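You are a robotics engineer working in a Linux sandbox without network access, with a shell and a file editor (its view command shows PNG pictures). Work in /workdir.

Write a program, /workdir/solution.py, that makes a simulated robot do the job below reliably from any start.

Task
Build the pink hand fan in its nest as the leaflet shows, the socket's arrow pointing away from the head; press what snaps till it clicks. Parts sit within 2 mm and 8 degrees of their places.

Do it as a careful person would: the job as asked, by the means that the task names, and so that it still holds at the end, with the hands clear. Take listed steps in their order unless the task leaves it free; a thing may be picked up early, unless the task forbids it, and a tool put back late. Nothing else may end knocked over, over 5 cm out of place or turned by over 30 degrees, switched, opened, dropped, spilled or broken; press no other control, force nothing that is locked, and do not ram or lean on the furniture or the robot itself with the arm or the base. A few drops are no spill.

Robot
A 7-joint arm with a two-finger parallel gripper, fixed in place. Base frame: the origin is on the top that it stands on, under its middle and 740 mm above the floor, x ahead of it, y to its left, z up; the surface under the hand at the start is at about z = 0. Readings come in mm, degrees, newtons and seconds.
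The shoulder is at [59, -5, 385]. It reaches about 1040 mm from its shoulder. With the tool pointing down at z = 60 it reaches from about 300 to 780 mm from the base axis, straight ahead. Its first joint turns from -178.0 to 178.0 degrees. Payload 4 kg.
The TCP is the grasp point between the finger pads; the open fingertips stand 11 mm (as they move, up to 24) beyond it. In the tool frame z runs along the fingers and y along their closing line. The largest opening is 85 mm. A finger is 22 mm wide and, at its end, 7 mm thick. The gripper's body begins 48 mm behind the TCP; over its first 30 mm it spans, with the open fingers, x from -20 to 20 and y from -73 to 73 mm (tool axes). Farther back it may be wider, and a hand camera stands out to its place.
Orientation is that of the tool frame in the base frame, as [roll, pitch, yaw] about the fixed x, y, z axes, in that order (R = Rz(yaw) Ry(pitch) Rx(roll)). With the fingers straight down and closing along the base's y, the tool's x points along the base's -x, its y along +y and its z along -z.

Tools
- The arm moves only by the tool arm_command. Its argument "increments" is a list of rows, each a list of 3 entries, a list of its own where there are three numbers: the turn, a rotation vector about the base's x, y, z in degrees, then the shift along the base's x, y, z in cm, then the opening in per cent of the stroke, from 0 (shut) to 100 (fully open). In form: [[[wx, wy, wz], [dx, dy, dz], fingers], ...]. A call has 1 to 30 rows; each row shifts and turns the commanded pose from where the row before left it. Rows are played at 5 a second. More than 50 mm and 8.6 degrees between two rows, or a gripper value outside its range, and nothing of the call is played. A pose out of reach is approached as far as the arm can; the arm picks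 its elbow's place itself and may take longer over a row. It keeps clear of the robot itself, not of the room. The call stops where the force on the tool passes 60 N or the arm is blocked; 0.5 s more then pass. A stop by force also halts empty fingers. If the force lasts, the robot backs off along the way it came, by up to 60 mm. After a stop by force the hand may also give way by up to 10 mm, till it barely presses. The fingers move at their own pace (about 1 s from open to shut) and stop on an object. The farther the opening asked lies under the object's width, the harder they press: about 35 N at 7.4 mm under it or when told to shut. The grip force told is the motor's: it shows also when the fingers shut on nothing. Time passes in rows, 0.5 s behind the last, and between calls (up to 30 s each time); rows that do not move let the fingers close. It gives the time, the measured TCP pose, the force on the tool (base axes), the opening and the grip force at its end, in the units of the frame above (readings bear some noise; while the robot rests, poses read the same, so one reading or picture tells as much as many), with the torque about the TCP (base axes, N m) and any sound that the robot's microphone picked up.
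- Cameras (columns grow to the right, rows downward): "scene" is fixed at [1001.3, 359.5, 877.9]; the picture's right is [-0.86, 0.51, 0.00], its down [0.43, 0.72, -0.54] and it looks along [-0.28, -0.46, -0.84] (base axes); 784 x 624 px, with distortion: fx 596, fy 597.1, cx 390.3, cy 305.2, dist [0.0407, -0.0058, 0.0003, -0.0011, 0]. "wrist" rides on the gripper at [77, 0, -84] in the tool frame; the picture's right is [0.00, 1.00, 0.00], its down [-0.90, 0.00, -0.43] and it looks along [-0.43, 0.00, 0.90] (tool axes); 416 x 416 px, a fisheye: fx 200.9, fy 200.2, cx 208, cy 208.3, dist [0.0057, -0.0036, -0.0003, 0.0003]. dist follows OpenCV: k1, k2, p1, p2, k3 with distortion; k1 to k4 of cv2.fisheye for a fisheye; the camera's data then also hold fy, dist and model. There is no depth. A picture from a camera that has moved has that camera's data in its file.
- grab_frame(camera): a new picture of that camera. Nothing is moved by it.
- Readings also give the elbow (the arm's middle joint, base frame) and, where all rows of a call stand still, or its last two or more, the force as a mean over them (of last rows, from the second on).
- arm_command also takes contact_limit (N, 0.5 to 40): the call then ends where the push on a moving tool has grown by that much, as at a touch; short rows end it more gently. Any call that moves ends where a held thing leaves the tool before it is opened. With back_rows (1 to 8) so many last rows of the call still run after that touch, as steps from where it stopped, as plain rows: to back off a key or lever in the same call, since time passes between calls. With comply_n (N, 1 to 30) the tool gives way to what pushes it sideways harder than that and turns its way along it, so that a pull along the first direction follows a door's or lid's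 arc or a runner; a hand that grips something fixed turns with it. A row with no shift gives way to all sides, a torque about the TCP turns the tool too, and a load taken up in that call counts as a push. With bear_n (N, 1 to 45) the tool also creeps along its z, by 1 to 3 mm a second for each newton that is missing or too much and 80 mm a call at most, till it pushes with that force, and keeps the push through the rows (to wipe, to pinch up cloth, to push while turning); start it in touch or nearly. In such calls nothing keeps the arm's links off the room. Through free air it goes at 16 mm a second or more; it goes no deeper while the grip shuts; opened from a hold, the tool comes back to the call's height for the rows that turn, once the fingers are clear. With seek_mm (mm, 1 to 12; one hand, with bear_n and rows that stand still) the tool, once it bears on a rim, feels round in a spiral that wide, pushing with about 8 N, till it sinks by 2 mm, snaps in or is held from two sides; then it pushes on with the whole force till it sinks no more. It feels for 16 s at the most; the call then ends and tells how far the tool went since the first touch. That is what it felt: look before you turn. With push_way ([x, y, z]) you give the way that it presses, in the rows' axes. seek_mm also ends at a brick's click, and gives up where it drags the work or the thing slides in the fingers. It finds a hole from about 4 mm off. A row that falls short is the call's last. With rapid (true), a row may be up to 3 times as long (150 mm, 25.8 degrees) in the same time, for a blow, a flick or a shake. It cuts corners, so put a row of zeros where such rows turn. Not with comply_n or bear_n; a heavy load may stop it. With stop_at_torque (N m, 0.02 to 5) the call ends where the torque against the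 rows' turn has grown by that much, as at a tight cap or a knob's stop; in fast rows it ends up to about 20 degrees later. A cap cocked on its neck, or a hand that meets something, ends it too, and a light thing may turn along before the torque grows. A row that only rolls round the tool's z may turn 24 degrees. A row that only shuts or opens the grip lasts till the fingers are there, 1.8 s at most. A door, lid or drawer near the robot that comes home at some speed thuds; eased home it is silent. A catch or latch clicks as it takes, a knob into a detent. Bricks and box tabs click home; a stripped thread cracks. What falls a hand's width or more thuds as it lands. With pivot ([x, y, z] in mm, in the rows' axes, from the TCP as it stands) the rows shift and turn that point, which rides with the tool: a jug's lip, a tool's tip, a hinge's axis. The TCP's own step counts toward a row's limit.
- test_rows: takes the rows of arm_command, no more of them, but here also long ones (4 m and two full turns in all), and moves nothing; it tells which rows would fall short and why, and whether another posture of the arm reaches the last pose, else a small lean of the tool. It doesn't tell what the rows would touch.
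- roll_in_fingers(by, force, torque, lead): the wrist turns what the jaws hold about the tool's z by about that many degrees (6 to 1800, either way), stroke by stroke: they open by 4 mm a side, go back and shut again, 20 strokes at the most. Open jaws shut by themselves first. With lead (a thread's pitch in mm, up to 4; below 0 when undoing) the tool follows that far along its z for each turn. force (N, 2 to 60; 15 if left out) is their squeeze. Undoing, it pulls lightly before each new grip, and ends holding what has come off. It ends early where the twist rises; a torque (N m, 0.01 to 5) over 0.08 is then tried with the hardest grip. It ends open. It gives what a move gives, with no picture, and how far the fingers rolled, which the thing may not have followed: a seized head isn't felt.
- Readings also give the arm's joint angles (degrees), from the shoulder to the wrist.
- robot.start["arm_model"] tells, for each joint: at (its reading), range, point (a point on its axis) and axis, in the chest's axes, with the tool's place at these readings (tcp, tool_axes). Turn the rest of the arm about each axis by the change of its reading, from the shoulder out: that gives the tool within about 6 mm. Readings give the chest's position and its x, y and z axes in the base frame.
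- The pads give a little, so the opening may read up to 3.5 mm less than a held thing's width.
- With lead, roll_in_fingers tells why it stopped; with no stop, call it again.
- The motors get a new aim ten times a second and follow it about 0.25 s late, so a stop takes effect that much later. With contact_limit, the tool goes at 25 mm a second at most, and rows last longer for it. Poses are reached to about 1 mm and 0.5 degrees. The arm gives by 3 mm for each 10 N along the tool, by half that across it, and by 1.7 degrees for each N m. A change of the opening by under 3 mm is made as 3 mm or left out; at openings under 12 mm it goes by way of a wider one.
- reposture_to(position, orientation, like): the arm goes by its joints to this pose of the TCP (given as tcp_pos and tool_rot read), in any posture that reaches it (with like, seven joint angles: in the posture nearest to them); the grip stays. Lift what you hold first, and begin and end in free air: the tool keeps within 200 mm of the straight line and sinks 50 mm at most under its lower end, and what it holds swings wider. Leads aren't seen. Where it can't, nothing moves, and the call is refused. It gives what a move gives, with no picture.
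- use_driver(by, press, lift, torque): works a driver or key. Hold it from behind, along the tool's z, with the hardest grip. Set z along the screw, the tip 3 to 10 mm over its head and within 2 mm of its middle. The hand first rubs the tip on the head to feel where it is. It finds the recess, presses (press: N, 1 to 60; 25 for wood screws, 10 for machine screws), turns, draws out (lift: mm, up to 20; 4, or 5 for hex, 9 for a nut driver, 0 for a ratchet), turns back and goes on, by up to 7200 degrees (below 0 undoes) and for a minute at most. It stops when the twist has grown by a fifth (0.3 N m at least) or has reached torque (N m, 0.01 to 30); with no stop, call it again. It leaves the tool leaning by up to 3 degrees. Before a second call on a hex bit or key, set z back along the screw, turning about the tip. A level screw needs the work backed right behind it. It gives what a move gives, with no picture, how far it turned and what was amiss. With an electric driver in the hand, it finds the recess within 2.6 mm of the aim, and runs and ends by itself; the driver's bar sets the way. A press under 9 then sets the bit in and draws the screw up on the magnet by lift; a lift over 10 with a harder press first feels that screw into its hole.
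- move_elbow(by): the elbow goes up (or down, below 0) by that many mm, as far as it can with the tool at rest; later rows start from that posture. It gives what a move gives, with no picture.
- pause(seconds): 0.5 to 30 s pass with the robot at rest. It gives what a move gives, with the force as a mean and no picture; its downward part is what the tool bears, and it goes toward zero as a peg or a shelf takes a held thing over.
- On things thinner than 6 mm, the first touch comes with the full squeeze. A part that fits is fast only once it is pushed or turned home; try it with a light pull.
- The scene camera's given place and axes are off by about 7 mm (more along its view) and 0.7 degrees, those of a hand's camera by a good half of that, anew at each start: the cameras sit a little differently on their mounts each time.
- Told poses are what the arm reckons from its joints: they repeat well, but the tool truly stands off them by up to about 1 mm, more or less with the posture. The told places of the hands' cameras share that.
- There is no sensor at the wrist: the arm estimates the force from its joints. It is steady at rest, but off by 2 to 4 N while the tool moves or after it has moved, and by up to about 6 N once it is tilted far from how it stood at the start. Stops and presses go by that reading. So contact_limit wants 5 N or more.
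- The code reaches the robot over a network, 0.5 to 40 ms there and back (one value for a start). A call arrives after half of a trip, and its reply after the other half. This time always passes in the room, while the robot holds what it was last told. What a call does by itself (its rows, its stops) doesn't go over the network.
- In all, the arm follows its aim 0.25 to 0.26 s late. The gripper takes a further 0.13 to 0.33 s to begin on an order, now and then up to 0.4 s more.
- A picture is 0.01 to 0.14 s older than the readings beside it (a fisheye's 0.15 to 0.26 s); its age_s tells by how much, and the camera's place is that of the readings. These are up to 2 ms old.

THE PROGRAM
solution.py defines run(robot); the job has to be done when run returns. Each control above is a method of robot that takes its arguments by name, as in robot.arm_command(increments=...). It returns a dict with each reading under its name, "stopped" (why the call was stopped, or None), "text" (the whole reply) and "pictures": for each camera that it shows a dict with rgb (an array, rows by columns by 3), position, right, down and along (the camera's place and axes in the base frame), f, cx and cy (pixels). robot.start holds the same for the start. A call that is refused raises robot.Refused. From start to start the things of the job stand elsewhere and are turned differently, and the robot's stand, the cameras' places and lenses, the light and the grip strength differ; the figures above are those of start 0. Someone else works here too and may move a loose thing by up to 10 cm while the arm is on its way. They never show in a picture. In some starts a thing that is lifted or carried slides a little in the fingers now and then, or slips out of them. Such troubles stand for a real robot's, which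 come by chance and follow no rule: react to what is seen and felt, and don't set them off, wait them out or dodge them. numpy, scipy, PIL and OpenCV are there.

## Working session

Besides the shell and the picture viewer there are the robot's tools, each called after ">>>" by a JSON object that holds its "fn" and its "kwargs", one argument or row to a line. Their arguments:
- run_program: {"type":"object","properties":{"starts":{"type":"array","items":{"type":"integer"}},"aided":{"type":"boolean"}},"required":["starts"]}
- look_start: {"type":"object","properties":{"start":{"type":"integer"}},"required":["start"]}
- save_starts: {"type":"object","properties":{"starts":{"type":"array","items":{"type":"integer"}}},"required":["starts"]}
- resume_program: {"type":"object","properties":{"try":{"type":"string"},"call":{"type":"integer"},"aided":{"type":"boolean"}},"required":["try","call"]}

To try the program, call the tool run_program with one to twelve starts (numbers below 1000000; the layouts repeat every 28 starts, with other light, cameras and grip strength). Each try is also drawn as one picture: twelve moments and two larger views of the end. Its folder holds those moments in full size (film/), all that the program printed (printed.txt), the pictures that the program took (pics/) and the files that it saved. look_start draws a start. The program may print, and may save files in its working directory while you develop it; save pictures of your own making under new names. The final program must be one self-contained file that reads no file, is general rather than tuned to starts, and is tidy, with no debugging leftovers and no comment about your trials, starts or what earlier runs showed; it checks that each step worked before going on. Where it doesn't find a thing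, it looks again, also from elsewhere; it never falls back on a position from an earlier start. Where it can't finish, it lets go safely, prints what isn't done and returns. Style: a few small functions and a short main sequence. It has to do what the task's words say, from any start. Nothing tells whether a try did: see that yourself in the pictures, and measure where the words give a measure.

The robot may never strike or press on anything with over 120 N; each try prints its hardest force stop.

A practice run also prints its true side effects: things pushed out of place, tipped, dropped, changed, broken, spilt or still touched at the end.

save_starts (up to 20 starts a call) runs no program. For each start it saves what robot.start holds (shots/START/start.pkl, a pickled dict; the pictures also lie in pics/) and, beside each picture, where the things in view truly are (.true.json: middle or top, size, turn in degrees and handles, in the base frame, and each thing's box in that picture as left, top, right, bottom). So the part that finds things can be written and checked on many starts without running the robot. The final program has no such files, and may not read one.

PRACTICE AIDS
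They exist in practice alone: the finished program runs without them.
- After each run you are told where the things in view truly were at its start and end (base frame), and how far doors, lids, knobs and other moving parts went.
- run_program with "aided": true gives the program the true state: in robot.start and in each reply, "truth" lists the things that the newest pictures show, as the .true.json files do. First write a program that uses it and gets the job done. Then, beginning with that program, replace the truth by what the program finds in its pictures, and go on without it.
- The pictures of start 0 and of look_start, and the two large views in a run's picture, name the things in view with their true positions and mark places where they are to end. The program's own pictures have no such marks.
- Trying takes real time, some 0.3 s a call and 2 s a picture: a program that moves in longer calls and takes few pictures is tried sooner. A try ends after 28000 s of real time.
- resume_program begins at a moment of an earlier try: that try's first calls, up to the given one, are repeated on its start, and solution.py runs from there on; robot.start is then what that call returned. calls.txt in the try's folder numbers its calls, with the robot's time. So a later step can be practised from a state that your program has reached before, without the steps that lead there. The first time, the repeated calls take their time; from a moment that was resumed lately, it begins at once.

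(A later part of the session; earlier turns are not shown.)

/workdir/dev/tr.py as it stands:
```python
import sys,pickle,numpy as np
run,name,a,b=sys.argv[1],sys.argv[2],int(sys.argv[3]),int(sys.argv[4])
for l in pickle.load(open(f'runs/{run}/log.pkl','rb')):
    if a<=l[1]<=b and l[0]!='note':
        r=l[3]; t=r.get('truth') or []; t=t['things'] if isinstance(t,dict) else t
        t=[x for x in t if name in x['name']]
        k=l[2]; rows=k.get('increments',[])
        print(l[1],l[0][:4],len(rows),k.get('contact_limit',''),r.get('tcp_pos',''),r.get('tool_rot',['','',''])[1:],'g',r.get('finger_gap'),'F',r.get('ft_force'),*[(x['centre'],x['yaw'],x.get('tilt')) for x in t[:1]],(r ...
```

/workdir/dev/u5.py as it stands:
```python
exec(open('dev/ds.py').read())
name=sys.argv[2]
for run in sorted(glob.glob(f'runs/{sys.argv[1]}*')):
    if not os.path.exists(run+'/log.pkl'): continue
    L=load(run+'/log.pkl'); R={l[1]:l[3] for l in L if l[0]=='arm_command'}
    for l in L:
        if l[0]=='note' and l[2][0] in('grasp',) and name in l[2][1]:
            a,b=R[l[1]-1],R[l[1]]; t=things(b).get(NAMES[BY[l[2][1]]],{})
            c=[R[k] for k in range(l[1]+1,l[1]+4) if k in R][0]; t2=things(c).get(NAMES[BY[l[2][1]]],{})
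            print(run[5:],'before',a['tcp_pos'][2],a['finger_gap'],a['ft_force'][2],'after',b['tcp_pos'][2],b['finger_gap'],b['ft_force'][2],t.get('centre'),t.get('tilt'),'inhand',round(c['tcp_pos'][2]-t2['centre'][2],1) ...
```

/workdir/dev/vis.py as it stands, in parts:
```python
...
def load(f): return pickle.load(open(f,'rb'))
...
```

```bash
cd /workdir && grep -v "candidate" runs/027_start1/log.txt | grep -A12 "check head" | cut -c1-110; python dev/tr.py 027_start1 motor 193 205 | grep arm_ | cut -c1-150;  grep -v "candidate" runs/027_start15/log.txt | grep -A22 "check head" | cut -c1-130; python dev/summ.py 027 6 | cut -c1-130 | tail -20
```

```text
 145 check head housing [-0.11 -0.72 0.00 0.00] 0.98
 147 fit motor 0.88 [717.3 287.3 4.00 65.91]
 150 grasp motor [-0.13 -0.50 -0.55] 16.10 [-2.10 -0.40 2.10]
 152 carried motor None 15.60
 184 touch motor [0.15 -0.30 -0.10]
 189 pressed motor -2.02
 192 fit impeller 0.70 [652.9 301.6 4.00 65.91]
 195 grasp impeller [0.12 0.05 0.11] 13.60 [-3.20 -0.10 4.90]
 197 carried impeller None 13.60
 198 touch impeller [-0.26 -0.30 12.90]
 199 odd sought impeller [0.34 1.00 11.10]
 199 odd put back impeller
 201 carried impeller None 13.60
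193 arm_ 4  [653.2, 302.0, 51.5] [0.2, 65.8] g 25.5 F [-2.2, 0.6, 0.3] ([615.0, 39.0, 43.0], 117.0, 67)  
194 arm_ 6 6 [652.7, 301.5, 36.0] [0.2, 65.8] g 25.5 F [-1.9, -0.1, 2.3] ([615.0, 39.0, 43.0], 117.0, 67) stopped in row 6: the force on the tool  
195 arm_ 2  [653.0, 301.6, 36.4] [0.2, 65.8] g 13.6 F [-3.2, -0.1, 4.9] ([615.0, 39.0, 43.0], 117.0, 67)  
196 arm_ 5  [652.7, 301.5, 99.7] [0.2, 65.8] g 13.6 F [-0.5, 0.2, 0.0] ([615.0, 39.0, 43.0], 117.0, 67)  
197 arm_ 14  [616.2, 33.0, 101.4] [-0.1, 89.7] g 13.6 F [1.6, 1.5, 2.7] ([615.0, 39.0, 43.0], 117.0, 67)  
198 arm_ 10 7 [616.7, 33.1, 85.3] [-0.1, 89.7] g 13.6 F [-0.4, 0.9, 3.0] ([615.0, 39.0, 43.0], 123.0, 70) stopped in row 7: the force on the tool  
199 arm_ 3  [615.4, 33.7, 83.5] [-0.9, 88.3] g 13.6 F [-0.7, -0.3, 8.9] ([615.0, 38.0, 43.0], 127.0, 78)  
200 arm_ 2  [613.0, 33.9, 96.7] [-1.0, 89.6] g 13.6 F [-2.6, 1.4, -0.5] ([614.0, 39.0, 43.0], 122.0, 75)  
201 arm_ 14  [651.3, 302.8, 98.8] [-0.1, 66.7] g 13.6 F [-1.4, 0.7, 1.6] ([614.0, 39.0, 43.0], 122.0, 75)  
202 arm_ 18 6 [652.8, 302.2, 36.4] [-0.1, 66.2] g 13.6 F [-0.8, -0.3, 2.1] ([614.0, 39.0, 43.0], 122.0, 75) stopped in row 18: the force on the tool 
203 arm_ 2  [652.8, 302.1, 36.3] [-0.1, 66.2] g 17.9 F [-0.5, -0.2, 1.3] ([614.0, 39.0, 43.0], 122.0, 75)  
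204 arm_ 3  [652.2, 302.0, 66.5] [0.0, 66.2] g 17.9 F [-1.3, 0.3, 1.9] ([614.0, 39.0, 43.0], 122.0, 75)  
205 arm_ 7  [621.1, 231.2, 89.4] [-0.1, 66.2] g 85.1 F [-1.4, 0.2, 1.1] ([614.0, 39.0, 43.0], 122.0, 75)  
 157 check head housing [-0.12 -0.85 0.00 0.00] 0.96
 159 fit motor 0.95 [755.7 281.1 4.00 109.4]
 161 free place [0.04 -84.00 0.00] 38.00
 164 grasp motor [-0.51 -0.15 -0.02] 15.60 [-0.60 -1.10 1.30]
 166 STOP stopped in row 10: the held thing left the tool; the commanded pose is now the measured one
 166 carried motor stopped in row 10: the held thing left the tool; the commanded pose is now the measured one 0.00
 168 fit motor 0.00 [715.1 25.31 0.00 0.00]
 170 fit motor 0.00 [720.3 250.7 0.00 0.00]
 172 fit motor 0.00 [607.8 -282.2 0.00 0.00]
 174 fit motor 0.00 [678.7 -222.8 0.00 0.00]
 182 fit motor 0.30 [830.6 -11.52 0.00 109.4]
 184 fit motor 0.17 [627.8 21.74 0.00 109.4]
 186 fit motor 0.15 [702.3 22.53 0.00 109.4]
 194 fit motor 0.12 [702.0 21.84 0.00 109.4]
 196 fit motor 0.17 [456.7 -223.9 0.00 109.4]
 198 fit motor 0.32 [830.8 -10.61 0.00 109.4]
cpu 17Traceback (most recent call last):
  File "/workdir/dev/summ.py", line 20, in <module>
    if k=='pressed' and abs(nums[1]+(7 if 'motor' in l else 0)*0)>1.2: show=True
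                            ~~~~^^^
IndexError: list index out of range
```

```bash
cd /workdir && sed -i "s/if k=='pressed' and .*/if k=='pressed' and abs(nums[0])>1.0: show=True/" dev/summ.py; python dev/tr.py 027_start1 motor 150 190 | grep arm_ | awk 'NR<6 || NR>28' | cut -c1-130; python dev/tr.py 027_start15 motor 164 168 | grep arm_ | cut -c1-130
```

```text
150 arm_ 2  [717.2, 286.8, 45.2] [0.0, 65.8] g 16.1 F [-2.1, -0.4, 2.1] ([717.0, 287.0, 19.0], 66.0, 1)  
151 arm_ 5  [717.2, 286.8, 109.5] [0.0, 65.8] g 16.1 F [0.1, 0.0, -0.7] ([717.0, 287.0, 83.0], 66.0, 1)  
152 arm_ 14  [616.3, 32.5, 109.7] [-0.1, 89.5] g 15.6 F [-2.0, 0.5, 0.6] ([616.0, 34.0, 83.0], 99.0, 3)  
153 arm_ 4  [615.6, 31.1, 79.4] [-0.1, 90.0] g 15.6 F [-2.3, 0.1, -0.2] ([615.0, 32.0, 53.0], 100.0, 3)  
154 arm_ 3 5 [616.2, 31.3, 70.5] [-0.1, 90.0] g 15.6 F [-1.7, 0.7, 0.9] ([615.0, 32.0, 44.0], 100.0, 3)  
178 arm_ 3 5 [616.4, 32.4, 71.0] [0.0, 90.0] g 15.6 F [-0.6, 0.7, 0.9] ([616.0, 34.0, 44.0], 100.0, 3)  
179 arm_ 1  [615.6, 32.6, 80.1] [-0.1, 90.0] g 15.6 F [-1.4, -0.3, 0.5] ([615.0, 34.0, 53.0], 100.0, 3)  
180 arm_ 4  [615.9, 32.6, 80.1] [0.0, 90.0] g 15.6 F [-1.4, -0.4, 0.4] ([615.0, 34.0, 53.0], 100.0, 3)  
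181 arm_ 3 5 [615.8, 32.5, 71.1] [0.0, 90.0] g 15.6 F [-2.0, -0.3, 0.8] ([615.0, 34.0, 44.0], 100.0, 3)  
182 arm_ 1  [614.6, 32.6, 79.8] [-0.1, 90.0] g 15.6 F [-2.3, -0.9, 0.5] ([614.0, 34.0, 53.0], 100.0, 3)  
183 arm_ 4  [616.3, 33.0, 80.0] [-0.1, 90.0] g 15.6 F [-2.0, -0.1, 0.8] ([616.0, 34.0, 53.0], 100.0, 3)  
184 arm_ 3 7 [616.7, 32.9, 68.5] [0.0, 90.0] g 15.6 F [-1.6, 0.9, 1.9] ([616.0, 34.0, 42.0], 100.0, 3)  
185 arm_ 2  [616.7, 32.9, 68.5] [-0.1, 90.0] g 18.9 F [-2.0, 0.9, 2.0] ([616.0, 33.0, 41.0], 100.0, 1)  
186 arm_ 3  [616.2, 32.8, 98.4] [-0.1, 90.0] g 18.9 F [-0.9, -0.4, 0.4] ([616.0, 33.0, 71.0], 100.0, 1)  
187 arm_ 6  [616.9, 33.5, 93.6] [0.2, 90.0] g 0.0 F [-0.8, -0.6, 1.6] ([615.0, 39.0, 43.0], 112.0, 62)  
188 arm_ 6 7 [617.3, 33.7, 77.4] [0.2, 90.0] g 0.0 F [-1.7, 0.7, 1.5] ([615.0, 39.0, 43.0], 112.0, 64) stopped in row 6: the force
189 arm_ 4 10 [616.9, 33.1, 76.9] [0.0, 90.0] g 0.0 F [-1.3, -0.3, 1.6] ([615.0, 39.0, 43.0], 118.0, 67) stopped in row 4: the for
190 arm_ 1  [616.1, 33.3, 96.9] [0.1, 89.7] g 0.0 F [-2.6, -0.1, 0.8] ([615.0, 39.0, 43.0], 117.0, 67)  
164 arm_ 2  [753.6, 279.1, 45.6] [-5.9, 49.2] g 15.6 F [-0.6, -1.1, 1.3] ([756.0, 282.0, 19.0], 109.0, 0)  
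165 arm_ 4  [754.3, 279.4, 88.4] [-5.9, 49.2] g 15.6 F [0.4, -0.4, -0.8] ([757.0, 282.0, 61.0], 109.0, 0)  
166 arm_ 19  [748.5, 44.4, 87.4] [-6.0, 49.2] g 0.0 F [-0.9, 0.1, 0.3] ([829.0, -7.0, 8.0], 39.0, 90) stopped in row 10: the held 
167 arm_ 14  [775.0, -26.7, 89.9] [0.1, 109.3] g 85.2 F [0.2, -0.7, 0.9] ([829.0, -7.0, 8.0], 39.0, 90)  
```

```bash
cd /workdir && python - <<'E'
import pickle
L=pickle.load(open('runs/027_start1/log.pkl','rb'))
T={}
for l in L:
    if l[0]!='note':
        t=l[3].get('truth') or []; t=t['things'] if isinstance(t,dict) else t
        for x in t: T.setdefault(x['name'],x)
        if l[1] in (184,185,186,187): print(l[1],l[2]['increments'][-1],l[3]['grasp_force'],l[3]['finger_gap'],l[3]['time'])
for k,x in T.items(): print(k,x.get('size'),end='; ')
E
python dev/u5.py 02 motor | cut -c1-120 | awk '{print $1,$8,$9}' | tr '\n' ';'
```

```text
184 [[0.0, 0.0, 0.0], [0.0, 0.0, -0.3766666666666666], 0.0] 39.2 15.6 291.6
185 [[0, 0, 0], [0, 0, 0], 23.058823529411768] 0.0 18.9 292.7
186 [[0.0, 0.0, 0.0], [0.0, 0.0, 0.9], 23.058823529411768] 0.0 18.9 293.8
187 [[0, 0, 0], [0, 0, 0], 0.0] 31.3 0.0 296.5
ribbed handle shell [120.0, 40.0, 13.0]; charging socket block [8.0, 20.0, 19.0]; fan battery cell [65.0, 18.0, 18.0]; switch board [23.0, 31.0, 11.0]; head housing [75.0, 55.0, 54.0]; small motor [16.0, 16.0, 29.0]; front grille [51.0, 50.0, 8.0]; cell clip [14.0, 24.0, 15.0]; button cap [12.0, 12.0, 11.0]; loose impeller [44.0, 45.0, 17.0]; display cap [24.0, 23.0, 8.0]; front ring [60.0, 60.0, 10.0]; handle cover [120.0, 40.0, 18.0]; hand fan leaflet [420.0, 193.0, 265.0]; handle parts tray [250.0, 230.0, 14.0]; head parts tray [210.0, 230.0, 14.0]; boxed wrist strap [45.0, 65.0, 28.0]; 020_start10 15.6 0.9;020_start10 16.1 1.1;020_start2 16.0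 -0.4;020_start3 16.0 3.0;020_start6 15.5 1.2;020_start6 16.0 -0.3;020_start7 16.0 0.6;020_start9 15.6 0.4;020_start9 16.1 0.6;021_start1 16.1 0.6;021_start11 16.0 1.1;021_start11 16.0 1.1;021_start12 15.5 -0.3;021_start12 16.1 -0.3;021_start13 15.6 -1.3;021_start13 16.0 -0.4;021_start15 15.6 1.9;021_start15 16.1 0.8;021_start16 16.0 0.5;021_start16 16.0 2.6;021_start4 16.1 -0.6;021_start4 16.1 -0.9;021_start5 16.0 0.8;021_start8 15.5 3.3;021_start8 16.0 1.5;027_start1 16.1 2.1;027_start14 15.6 1.1;027_start14 16.1 0.5;027_start15 15.6 1.3;027_start8 15.5 0.0;027_start8 16.0 1.5;
```

```bash
cd /workdir; ls; ls dev runs | head -100; wc -l dev/main.py; sed -n 1,420p dev/main.py
```

```text
dev
pics
runs
shots
solution.py
start0
v
dev:
base.py
c1.py
c10.py
c11.py
c12.py
c13.py
c2.py
c3.py
c4.py
c5.py
c6.py
c7.py
c8.py
c9.py
dbg.py
ds.py
e1.py
e2.py
e3.py
e4.py
e5.py
e6.py
e7.py
e8.py
e9.py
ed.py
exp.py
fit.py
held.py
main.py
mont.py
off.py
pd.py
percept.py
scan.py
sheet.py
slide.py
summ.py
t1.py
t10.py
t11.py
t12.py
t13.py
t14.py
t2.py
t3.py
t4.py
t5.py
t6.py
t7.py
t8.py
t9.py
tr.py
u1.py
u2.py
u3.py
u4.py
u5.py
u6.py
u7.py
u8.py
vis.py
x1.py
x2.py

runs:
002_start1
004_start0
005_start0
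006_start0
007_start0
008_start0
009_start0
010_start0
011_start0
012_start0
013_start0
014_start0
015_start0
016_start0
016_start3
016_start4
017_start12
017_start13
017_start17
017_start20
017_start24
017_start9
018_start0
019_start1
019_start10
019_start2
019_start3
019_start4
019_start5
019_start6
019_start7
019_start8
019_start9
852 dev/main.py
"""Builds the hand fan in its nest, in the order of the leaflet.

Lengths are in mm, angles in degrees. A part's own frame has its origin under its middle, x towards
the fan's head and z up; the nest's frame is that of the seated handle shell, at table height.
A pose of a thing is [x, y, z, yaw]. A pose of the hand is [x, y, z, yaw, lean], taken at the TCP:
yaw is the side on which the camera rides, and a positive lean lowers the camera.
"""
from dataclasses import dataclass
from itertools import product

import cv2
import numpy as np
from scipy.optimize import least_squares
from scipy.spatial.transform import Rotation as Rot

SHOULDER = np.array([60.0, 0.0, 385.0])
WRIST_TO_TCP = 309.5
WRIST_RANGE = (252.0, 724.0)   # distances from shoulder to wrist at which the arm works well
STROKE = 85.0
CAMERA_AHEAD = 77.0            # from the TCP along the tool's x
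TRAY_FLOOR = 4.0
HIGH_Z = 370.0                 # TCP height at which the hand passes over the leaflet
LOOK_Z = 90.0                  # TCP height at which open fingertips clear the whole fan
LOOSE_TOP = 38.0               # height of the nest's cradle and of the loose parts, but for the housing
HEAD_X = 96.5                  # from the middle of the shell to the axis of the head


class Failed(Exception):
    """A step did not work."""


class Missed(Failed):
    """The hand does not hold the part."""


# ---------------------------------------------------------------- shapes and parts

def disc(r, x=0.0):
    a = np.linspace(0, 2 * np.pi, 48, endpoint=False)
    return np.stack([x + r * np.cos(a), r * np.sin(a)], 1)


def box(length, width, x=0.0, y=0.0, r=0.0):
    a = np.radians(np.linspace(0, 90, 7) + 90 * np.arange(4)[:, None])
    corners = np.array([[1, 1], [-1, 1], [-1, -1], [1, -1]]) * [length / 2 - r, width / 2 - r]
    return (corners[:, None] + r * np.stack([np.cos(a), np.sin(a)], -1)).reshape(-1, 2) + [x, y]


def edge(shape, top, foot=None, hole=False, where=None):
    """Points on a wall's outline as rows of x, y, normal x, normal y, top z and foot z."""
    ring = np.vstack([shape, shape[:1]])
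    run = np.r_[0, np.cumsum(np.linalg.norm(np.diff(ring, axis=0), axis=1))]
    n = int(np.clip(run[-1] / 1.5, 32, 160))

    def at(s):
        return np.stack([np.interp(s, run, c) for c in ring.T], 1)

    s = (np.arange(n) + 0.5) * run[-1] / n
    along = at(s + 0.6) - at(s - 0.6)
    size = np.linalg.norm(along, axis=1)
    normal = along[:, ::-1] / size[:, None] * ([-1, 1] if hole else [1, -1])
    rows = np.column_stack([at(s), normal, np.full(n, top), np.full(n, top if foot is None else foot)])
    return rows[(size > 1.17) & (True if where is None else where(*at(s).T))]


def cell_edge():
    rows = edge(box(65, 18), 9)
    rows[:, 4:] += np.sqrt(np.maximum(81 - rows[:, 1:2] ** 2, 0))
    return rows


@dataclass(eq=False)
class Part:
    name: str
    patches: list           # how it looks from above: (outline, height, colours), the first being its body
    edges: list             # outlines for the fine fit
    width: float = 0.0      # between the fingers
    grip: float = 0.0       # height of the fingertips when it is held for fitting
    low: float = 0.0        # the lowest that the fingertips may go beside it
    seat: tuple = ()        # x and z of its origin in the nest
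    height: float = 0.0
    period: int = 0         # it looks the same after this turn; 0 if it is round
    marks: tuple = ()       # bright points that show which way it faces
    around: str = 'tray navy table'
    snaps: bool = False
    firm: bool = False      # it sits firmly enough in the fingers to be pushed home with them
    slide: float = 0.0      # the way that it sinks by itself, where the fingers can't follow
    lean: int = 0           # the most that the hand may lean while fitting it
    turns: tuple = (0,)     # the yaws of the hand against the part with which it may be fitted
    askew: int = 15         # the most that the fingers may stand askew when they only fetch it
    ledge: bool = False     # the fingertips are set down on it, at the height of the grip
    feel: tuple = ()        # the gap and the height at which the fingertips rest on it, unless shut on its top
    setback: float = 0.0    # how far behind it the hand stands to look at it


HANDLE = box(120, 40, r=6)
ROUND = dict(turns=range(-90, 91, 5), askew=90, setback=CAMERA_AHEAD)
NEST = Part('nest', [(box(220, 90, 31.5), 12, 'grey'), (box(130, 54), 12, 'black')],
            [edge(box(220.3, 90.6, 31.5), 8, where=lambda x, y: x > -55),
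             edge(disc(28.6, HEAD_X), 19.5, 8, hole=True),
             edge(box(200, 53.6), 25, 8, where=lambda x, y: abs(x) < 33)], period=360)
SHELL = Part('handle shell', [(HANDLE, 13, 'pink')],
             [edge(HANDLE, 13, where=lambda x, y: abs(y) > 10)],
             width=40, grip=3, low=1.5, feel=(31, 13), seat=(0, 25), height=13, period=360, lean=20,
             marks=[(x, s * y, 12) for x, y in ((-36, 14.5), (9, 16.5)) for s in (-1, 1)])
BLOCK = Part('socket block', [(box(8, 20), 19, 'navy'), (box(6, 9), 19, None)], 
             [edge(box(8, 20), 19, 1.5), edge(np.array([[2.9, -4.3], [2.9, 4.3], [-3.6, 0]]), 19)],
             width=20, grip=13.5, low=3, seat=(-53.3, 26.5), height=19, period=360, around='tray table',
             marks=[(2.3, -2.5, 19), (2.3, 2.5, 19)])
CELL = Part('battery cell', [(box(65, 18), 9, 'teal')], [cell_edge()],
            width=17.7, grip=7, low=4, seat=(-13.5, 26.3), height=18, period=180, slide=5, setback=45,
            around='tray navy table black')
CLIP = Part('cell clip', [(box(14, 24), 15, 'black')], [edge(box(14, 24), 14.5, 12)],
            width=24, grip=8.5, low=3, seat=(-13.6, 32.5), height=15, period=180, snaps=True, firm=True)
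BOARD = Part('switch board', [(box(23, 31), 1.6, 'green table brass'), (box(13, 13), 8, 'grey brass')],
             [edge(box(23, 31), 1.2, -0.5), edge(box(12, 12), 6.8)],
             width=12, grip=4.5, low=3, seat=(34.2, 34.3), height=11, period=180, feel=(16, 4.2))
BUTTON = Part('button cap', [(disc(6), 9.5, 'pink')], [edge(disc(5.5), 9.5, -0.5)],
              width=11.7, grip=4, low=2, seat=(34.2, 41.5), height=11, snaps=True, firm=True,
              turns=range(-90, 91, 5), askew=90)
HOUSING = Part('head housing', [(disc(27.9), 54, 'pink'), (disc(17), 54, None)],
               [edge(disc(24), 50, hole=True), edge(disc(10.6), 28),
                edge(box(40, 15.2, -30), 37.5, where=lambda x, y: abs(x + 37) < 3)],
               width=55, grip=41, low=39.5, feel=(46, 54), seat=(HEAD_X, 8), height=54, lean=12,
               turns=(-90, 90), askew=90, setback=CAMERA_AHEAD,
               marks=[(x, y, 37.5) for x in (-44, -41, -38) for y in np.arange(-8, 8.5)])
MOTOR = Part('motor', [(disc(7.7), 22, 'grey'), (disc(3), 22, None)], [edge(disc(7.5), 22)],
             width=15.8, grip=18, low=8, seat=(HEAD_X, 25.7), height=29, slide=1.7, **ROUND)
IMPELLER = Part('impeller', [(disc(21), 9, 'grey'), (disc(9), 9, 'grey')], [edge(disc(6.1), 17)],
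                width=13.5, grip=8.5, low=9.5, ledge=True, seat=(HEAD_X, 40), height=17, snaps=True, firm=True, **ROUND)
GRILLE = Part('front grille', [(disc(26), 4, 'pink grey'), (disc(22), 4, 'tray navy table grey'), (disc(12.4), 8, 'pink')],
              [edge(disc(25.4), 4, 0), edge(disc(12.4), 8)],
              width=24.2, grip=4, low=4.5, ledge=True, feel=(16, 8), seat=(HEAD_X, 58), height=8, **ROUND)
CAP = Part('display cap', [(disc(12), 7, 'black')], [edge(disc(12), 7, 4)],
           width=23.8, grip=3.5, low=2, seat=(HEAD_X, 61), height=8, snaps=True, **ROUND)
RING = Part('front ring', [(disc(29.5), 9, 'grey'), (disc(23), 9, 'tray navy table')],
            [edge(disc(28.1), 10)],
            width=56.8, grip=6.5, low=6.5, feel=(46, 10), seat=(HEAD_X, 58.5), height=10, snaps=True, **ROUND)
COVER = Part('handle cover', [(HANDLE, 16, 'pink')], [edge(box(116, 38.7, 1, r=6), 16, where=lambda x, y: x < 50), edge(disc(6.5, 34.2), 16, hole=True)],
             width=40, grip=8, low=6.5, seat=(0, 33), height=18, period=360, lean=12, snaps=True, firm=True,
             marks=[(-34.2, 0, 18)])
STEPS = [SHELL, BLOCK, CELL, CLIP, BOARD, BUTTON, HOUSING, MOTOR, IMPELLER, GRILLE, CAP, RING, COVER]

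TABLE = np.array([60.0, 85.0, 77.0])
COLOURS = {
    'table': [TABLE, (40, 60, 55), (80, 108, 98)],
    'tray': [(48, 114, 182), (75, 135, 205), (105, 155, 220), (28, 85, 140)],
    'pink': [(245, 190, 192), (200, 150, 153), (120, 85, 87), (128, 100, 118), (60, 38, 41), (225, 205, 208)],
    'navy': [(42, 72, 128), (20, 43, 90), (62, 90, 150)],
    'teal': [(45, 160, 152), (25, 125, 118)],
    'green': [(55, 110, 65), (34, 78, 47)],
    'black': [(64, 66, 69), (36, 37, 39)],
    'grey': [(145, 149, 157), (102, 109, 123), (122, 128, 126), (215, 220, 222)],
    'brass': [(215, 180, 70), (150, 130, 80)],
}


def wrap(angle, period=360):
    return (angle + period / 2) % period - period / 2


def turned(points, yaw):
    """Points turned about the z axis."""
    points = np.array(points, float)
    c, s = np.cos(np.radians(yaw)), np.sin(np.radians(yaw))
    points[..., :2] = points[..., :2] @ [[c, s], [-s, c]]
    return points


def placed(points, pose):
    return turned(points, pose[3]) + pose[:3]


def radius(part):
    return np.linalg.norm(part.patches[0][0], axis=1).max()


def hand_rotation(yaw, lean):
    return Rot.from_euler('xyz', [180, lean, yaw], degrees=True)


def tip_length(gap):
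    """How far the fingertips stand beyond the TCP."""
    return np.interp(gap, [12.5, 26, 42.2, 53, 64.4, 75, 85], [23.8, 23.6, 21.9, 20.1, 17.5, 14.5, 10.8])


# ---------------------------------------------------------------- seeing

def colour_features(rgb):
    r, g, b = np.log(np.moveaxis(np.asarray(rgb, np.float32), -1, 0) + 12)
    return np.stack([r - g, 1.3 * (b - g), 0.45 * g], -1)


PALETTE = colour_features([c for shades in COLOURS.values() for c in shades])
PALETTE_NAMES = np.array([name for name, shades in COLOURS.items() for _ in shades])


def white_balance(rgb):
    """Gains that bring the green table top to its known colour."""
    pixels = cv2.blur(rgb, (3, 3)).reshape(-1, 3).astype(float)
    r, g, b = pixels.T
    return TABLE / np.median(pixels[(g > 1.15 * r) & (g < 2 * r) & (g > 0.98 * b) & (g < 1.5 * b) & (g > 25)], 0)


class View:
    """A picture, the camera that took it and, for the wrist camera, the hand that is in its way."""

    def __init__(self, picture, reading=None, mount=np.zeros(6), gains=None):
        self.picture, self.reading = picture, reading
        self.gains = white_balance(picture['rgb']) if gains is None else gains
        self.rgb = (picture['rgb'] * self.gains).astype(np.float32)
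        self.given = Rot.from_matrix(np.array([picture[k] for k in ('right', 'down', 'along')], float).T)
        self.remount(mount)

    def remount(self, mount):
        """Corrects the camera's place by a turn and a shift in its own axes."""
        self.origin = self.picture['position'] + self.given.apply(mount[3:])
        self.axes = (self.given * Rot.from_rotvec(mount[:3], degrees=True)).as_matrix()

    def project(self, points):
        x, y, z = np.moveaxis((points - self.origin) @ self.axes, -1, 0)
        p, k = self.picture, self.picture['dist']
        if p['model'] == 'fisheye':
            r = np.hypot(x, y) + 1e-9
            t = np.arctan2(r, z)
            scale = t * np.polyval([*k[3::-1], 1], t * t) / r
        else:
            z = np.maximum(z, 0.7 * np.hypot(x, y))
            scale = np.polyval([k[1], k[0], 1], (x * x + y * y) / z ** 2) / z
        return np.stack([p['cx'] + p['f'] * x * scale, p['cy'] + p['fy'] * y * scale], -1)

    def shows(self, points):
        """Which points are in the picture and not behind the fingers."""
        h, w = self.rgb.shape[:2]
        off = self.project(points) - [w / 2, h / 2]
        if self.reading is None:
            return np.all(abs(off) < [w / 2 - 2, h / 2 - 2], -1)
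        seen = np.linalg.norm(off, axis=-1) < w / 2 - 4
        tool = Rot.from_euler('xyz', self.reading['tool_rot'], degrees=True).as_matrix()
        eye, ray = (self.origin - self.reading['tcp_pos']) @ tool, (points - self.origin) @ tool
        gap = self.reading['finger_gap']
        for face in (11, -11):
            share = (face - eye[0]) / np.minimum(ray[..., 0], -1e-6)
            _, y, z = np.moveaxis(eye + np.minimum(share, 1)[..., None] * ray, -1, 0)
            seen &= (share > 1) | (z > tip_length(gap) + 3) | ((abs(y) < gap / 2 - 2) & (z > -30))
        return seen

    def sample(self, pixels):
        pixels = pixels.astype(np.float32)
        return cv2.remap(self.rgb, pixels[..., 0], pixels[..., 1], cv2.INTER_CUBIC).clip(0)

    def colours(self, points):
        """The names of the colours at a grid of points."""
        features = colour_features(self.sample(self.project(points)))
        nearest = np.argmax(features @ PALETTE.T - 0.5 * (PALETTE ** 2).sum(1), -1)
        return np.where(self.shows(points), PALETTE_NAMES[nearest], '')


def grid(centre, z, half, step):
    a = np.arange(-int(half / step), int(half / step) + 1) * step
    return np.stack(np.broadcast_arrays(centre[0] + a, centre[1] + a[:, None], z), -1)


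def stencil(part, yaw, slant, half, step):
    """Masks of a part from above, each with the colours that belong there.

    What lies 1 mm under the top of its body is seen shifted by slant.
    """
    top = part.patches[0][1]

    def fill(shape, heights, grow):
        points = np.vstack([turned(shape, yaw) + (top - z) * slant for z in heights])
        mask = np.zeros((2 * half + 1,) * 2, np.uint8)
        cv2.fillConvexPoly(mask, cv2.convexHull(np.int32((points / step + half) * 16)), 1, shift=4)
        kernel = cv2.getStructuringElement(cv2.MORPH_ELLIPSE, (2 * abs(grow) + 1,) * 2)
        return (cv2.dilate if grow > 0 else cv2.erode)(mask, kernel) > 0

    body = part.patches[0][0]
    masks = [(fill(body, (0, top), 4) & ~fill(body, (0, top), 1), part.around)]
    for shape, z, colours in part.patches:
        masks = [(mask & ~fill(shape, [z], 0), names) for mask, names in masks] + [(fill(shape, [z], -1), colours)]
    return [(np.float32(mask / max(mask.sum(), 1)), colours) for mask, colours in masks if colours]


def match(view, part, centre, spread, step=1.0):
    """The likeliest pose of an upright part within radius of centre, and its score from 0 to 1."""
    top = part.patches[0][1]
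    slant = (view.origin[:2] - centre[:2]) / view.origin[2]
    half = int((radius(part) + top * np.linalg.norm(slant)) / step) + 6
    points = grid(centre, TRAY_FLOOR + top, spread + half * step, step)
    names = view.colours(points)
    maps = {colours: np.float32(np.isin(names, colours.split())) for _, colours in stencil(part, 0, slant, half, step)}
    best = 0.0, None
    for yaw in range(0, max(part.period, 1), 6 if half * step > 45 else 10):
        score = cv2.blur(np.prod([cv2.matchTemplate(maps[colours], mask, cv2.TM_CCORR)
                                  for mask, colours in stencil(part, yaw, slant, half, step)], 0), (3, 3))
        i, j = np.unravel_index(score.argmax(), score.shape)
        if score[i, j] > best[0]:
            best = score[i, j], np.array([*points[i + half, j + half, :2], 0, yaw])
    return best


def floor_height(view, part, pose):
    """The height of what a part lies on: a tray, the cell's dark rest or the table."""
    body, top, _ = part.patches[0]
    rim = edge(body, top)
    names = view.colours(placed(np.column_stack([rim[:, :2] + 5 * rim[:, 2:4], rim[:, 4]]), pose)[None])
    return TRAY_FLOOR if np.isin(names, ['tray', 'navy']).mean() > 0.4 else 3.0 if (names == 'black').mean() > 0.2 else 0.0


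def edge_points(view, rows, pose):
    """The outline as this view sees it: a wall that faces the camera ends at its foot."""
    points = placed(rows[:, [0, 1, 4]], pose)
    normals = turned(rows[:, 2:4], pose[3])
    facing = ((view.origin - points)[:, :2] * normals).sum(1) > 0
    points[facing, 2] = pose[2] + rows[facing, 5]
    return points, np.column_stack([normals, 0 * facing])


def measure_edge(view, rows, pose, reach):
    """Finds an outline within reach pixels: its points in the part's frame, the pixels and their normals."""
    points, normals = edge_points(view, rows, pose)
    seen = view.shows(points) & view.shows(points + 2 * normals)
    if seen.sum() < 3:
        return np.zeros((0, 3)), np.zeros((0, 2)), np.zeros((0, 2))
    points, normals = points[seen], normals[seen]
    pixels = view.project(points)
    along = view.project(points + 0.1 * turned(normals, 90)) - pixels
    along /= np.linalg.norm(along, axis=1, keepdims=True)
    across = turned(along, 90)
    offsets = np.arange(-reach - 1.5, reach + 1.6, 0.25)
    lines = pixels[:, None] + offsets[:, None] * across[:, None]
    profiles = sum(view.sample(lines + k * along[:, None]) ** 1.5 for k in (-1, 0, 1))
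    contrast = np.median(profiles[:, offsets < -1].mean(1) - profiles[:, offsets > 1].mean(1), 0)
    slope = (profiles[:, :-6] - profiles[:, 6:]) @ contrast
    offsets = offsets[3:-3]
    i = np.argmax((slope * np.exp(-0.5 * (offsets / (reach + 1)) ** 2))[:, 1:-1], 1) + 1
    before, peak, after = (slope[np.arange(len(i)), i + k] for k in (-1, 0, 1))
    shift = offsets[i] + 0.25 * np.clip(0.5 * (before - after) / np.minimum(before - 2 * peak + after, -1e-6), -2, 2)
    good = (peak > 0.2 * np.median(abs(peak))) & (abs(shift) < reach + 0.3)
    own = turned(points - pose[:3], -pose[3])
    return own[good], (pixels + shift[:, None] * across)[good], across[good]


def refine(views, part, pose, free=(0, 1, 3), mount=None, reaches=(5, 3, 2, 1.5)):
    """Fits a part's edges in the views, and the camera's mount too if one is given.

    Returns the pose, the mount and the share of the edges that was found where it belongs.
    """
    pose, free = np.array(pose, float), list(free)
    extra = 0 if mount is None else 6

    def unpack(d):
        moved = pose.copy()
        moved[free] += d[:len(free)]
        if extra:
            for view in views:
                view.remount(mount + d[-6:])
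        return moved

    def misfit(d):
        moved = unpack(d)
        return np.concatenate([((view.project(placed(own, moved)) - pixels) * across).sum(1) - d[len(free)]
                               for view, (own, pixels, across) in found] + [0.05 * d[:len(free) + 1]]
                              + ([(mount + d[-6:]) * [1, 1, 1, .1, .1, .1]] if extra else []))

    for reach in reaches:
        found = [(view, measure_edge(view, rows, pose, reach)) for view in views for rows in part.edges]
        fit = least_squares(misfit, np.zeros(len(free) + 1 + extra), loss='cauchy', f_scale=reach / 5)
        pose = unpack(fit.x)
        mount = mount + fit.x[-6:] if extra else None
    count = sum(len(own) for _, (own, _, _) in found)
    shown = sum(view.shows(edge_points(view, rows, pose)[0]).sum() for view in views for rows in part.edges)
    return pose, mount, (abs(fit.fun[:count]) < 0.7).sum() / max(shown, 10)


def heading(view, part, pose):
    """The yaw at which the part's marks lie on the reddest places."""
    yaws = pose[3] + (np.array([0, 180]) if part.period else np.arange(-180, 180, 0.5))
    points = np.array([placed(part.marks, [*pose[:3], yaw]) for yaw in yaws])
    return yaws[np.argmax(view.sample(view.project(points))[..., 0].mean(1))]


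def has_hole(view, pose):
    """Tells the cover from the shell, which has the same outline."""
    red = view.sample(view.project(placed([[[34, 0, 15], [-34, 0, 15]]], pose)))[0, :, 0]
    return red.min() < 0.45 * red.max()


def locate(view, part, centre, spread, yaw, step=1.0):
    """How well an upright loose part shows near centre, from 0 to 1, and its exact pose.

    Of the yaws at which the part looks the same, it takes the one nearest yaw.
    """
    score, pose = match(view, part, centre, spread, step)
    if score < 0.4:
        return 0.0, pose
    pose[2:] = floor_height(view, part, pose), pose[3] if part.period else yaw
    for reaches in ((5 if part.period else 3, 3, 2), (2, 1.5)):
        pose[3] = heading(view, part, pose) if part.marks else pose[3]
        pose, _, share = refine([view], part, pose, (0, 1, 3) if part.period else (0, 1), reaches=reaches)
    pose[3] = yaw + wrap(pose[3] - yaw, part.period or 360)
    if part in (SHELL, COVER) and has_hole(view, pose) != (part is COVER):
        return 0.0, pose
    return score * share, pose


def candidates(views, part, need):
    """Poses in overview pictures that look like the part, the likeliest first."""
    found = [locate(view, part, view.origin[:2] + offset, 62, 0, 1.25)
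             for view, offset in product(views, product((-120, 0, 120), repeat=2))]
    poses = []
    for quality, pose in sorted(found, key=lambda f: -f[0]):
        if quality > need and all(np.linalg.norm(pose[:2] - other[:2]) > 15 for other in poses):
            note('candidate', part.name, quality, pose)
            poses.append(pose)
    return poses[:3]


def find_trays(view):
```

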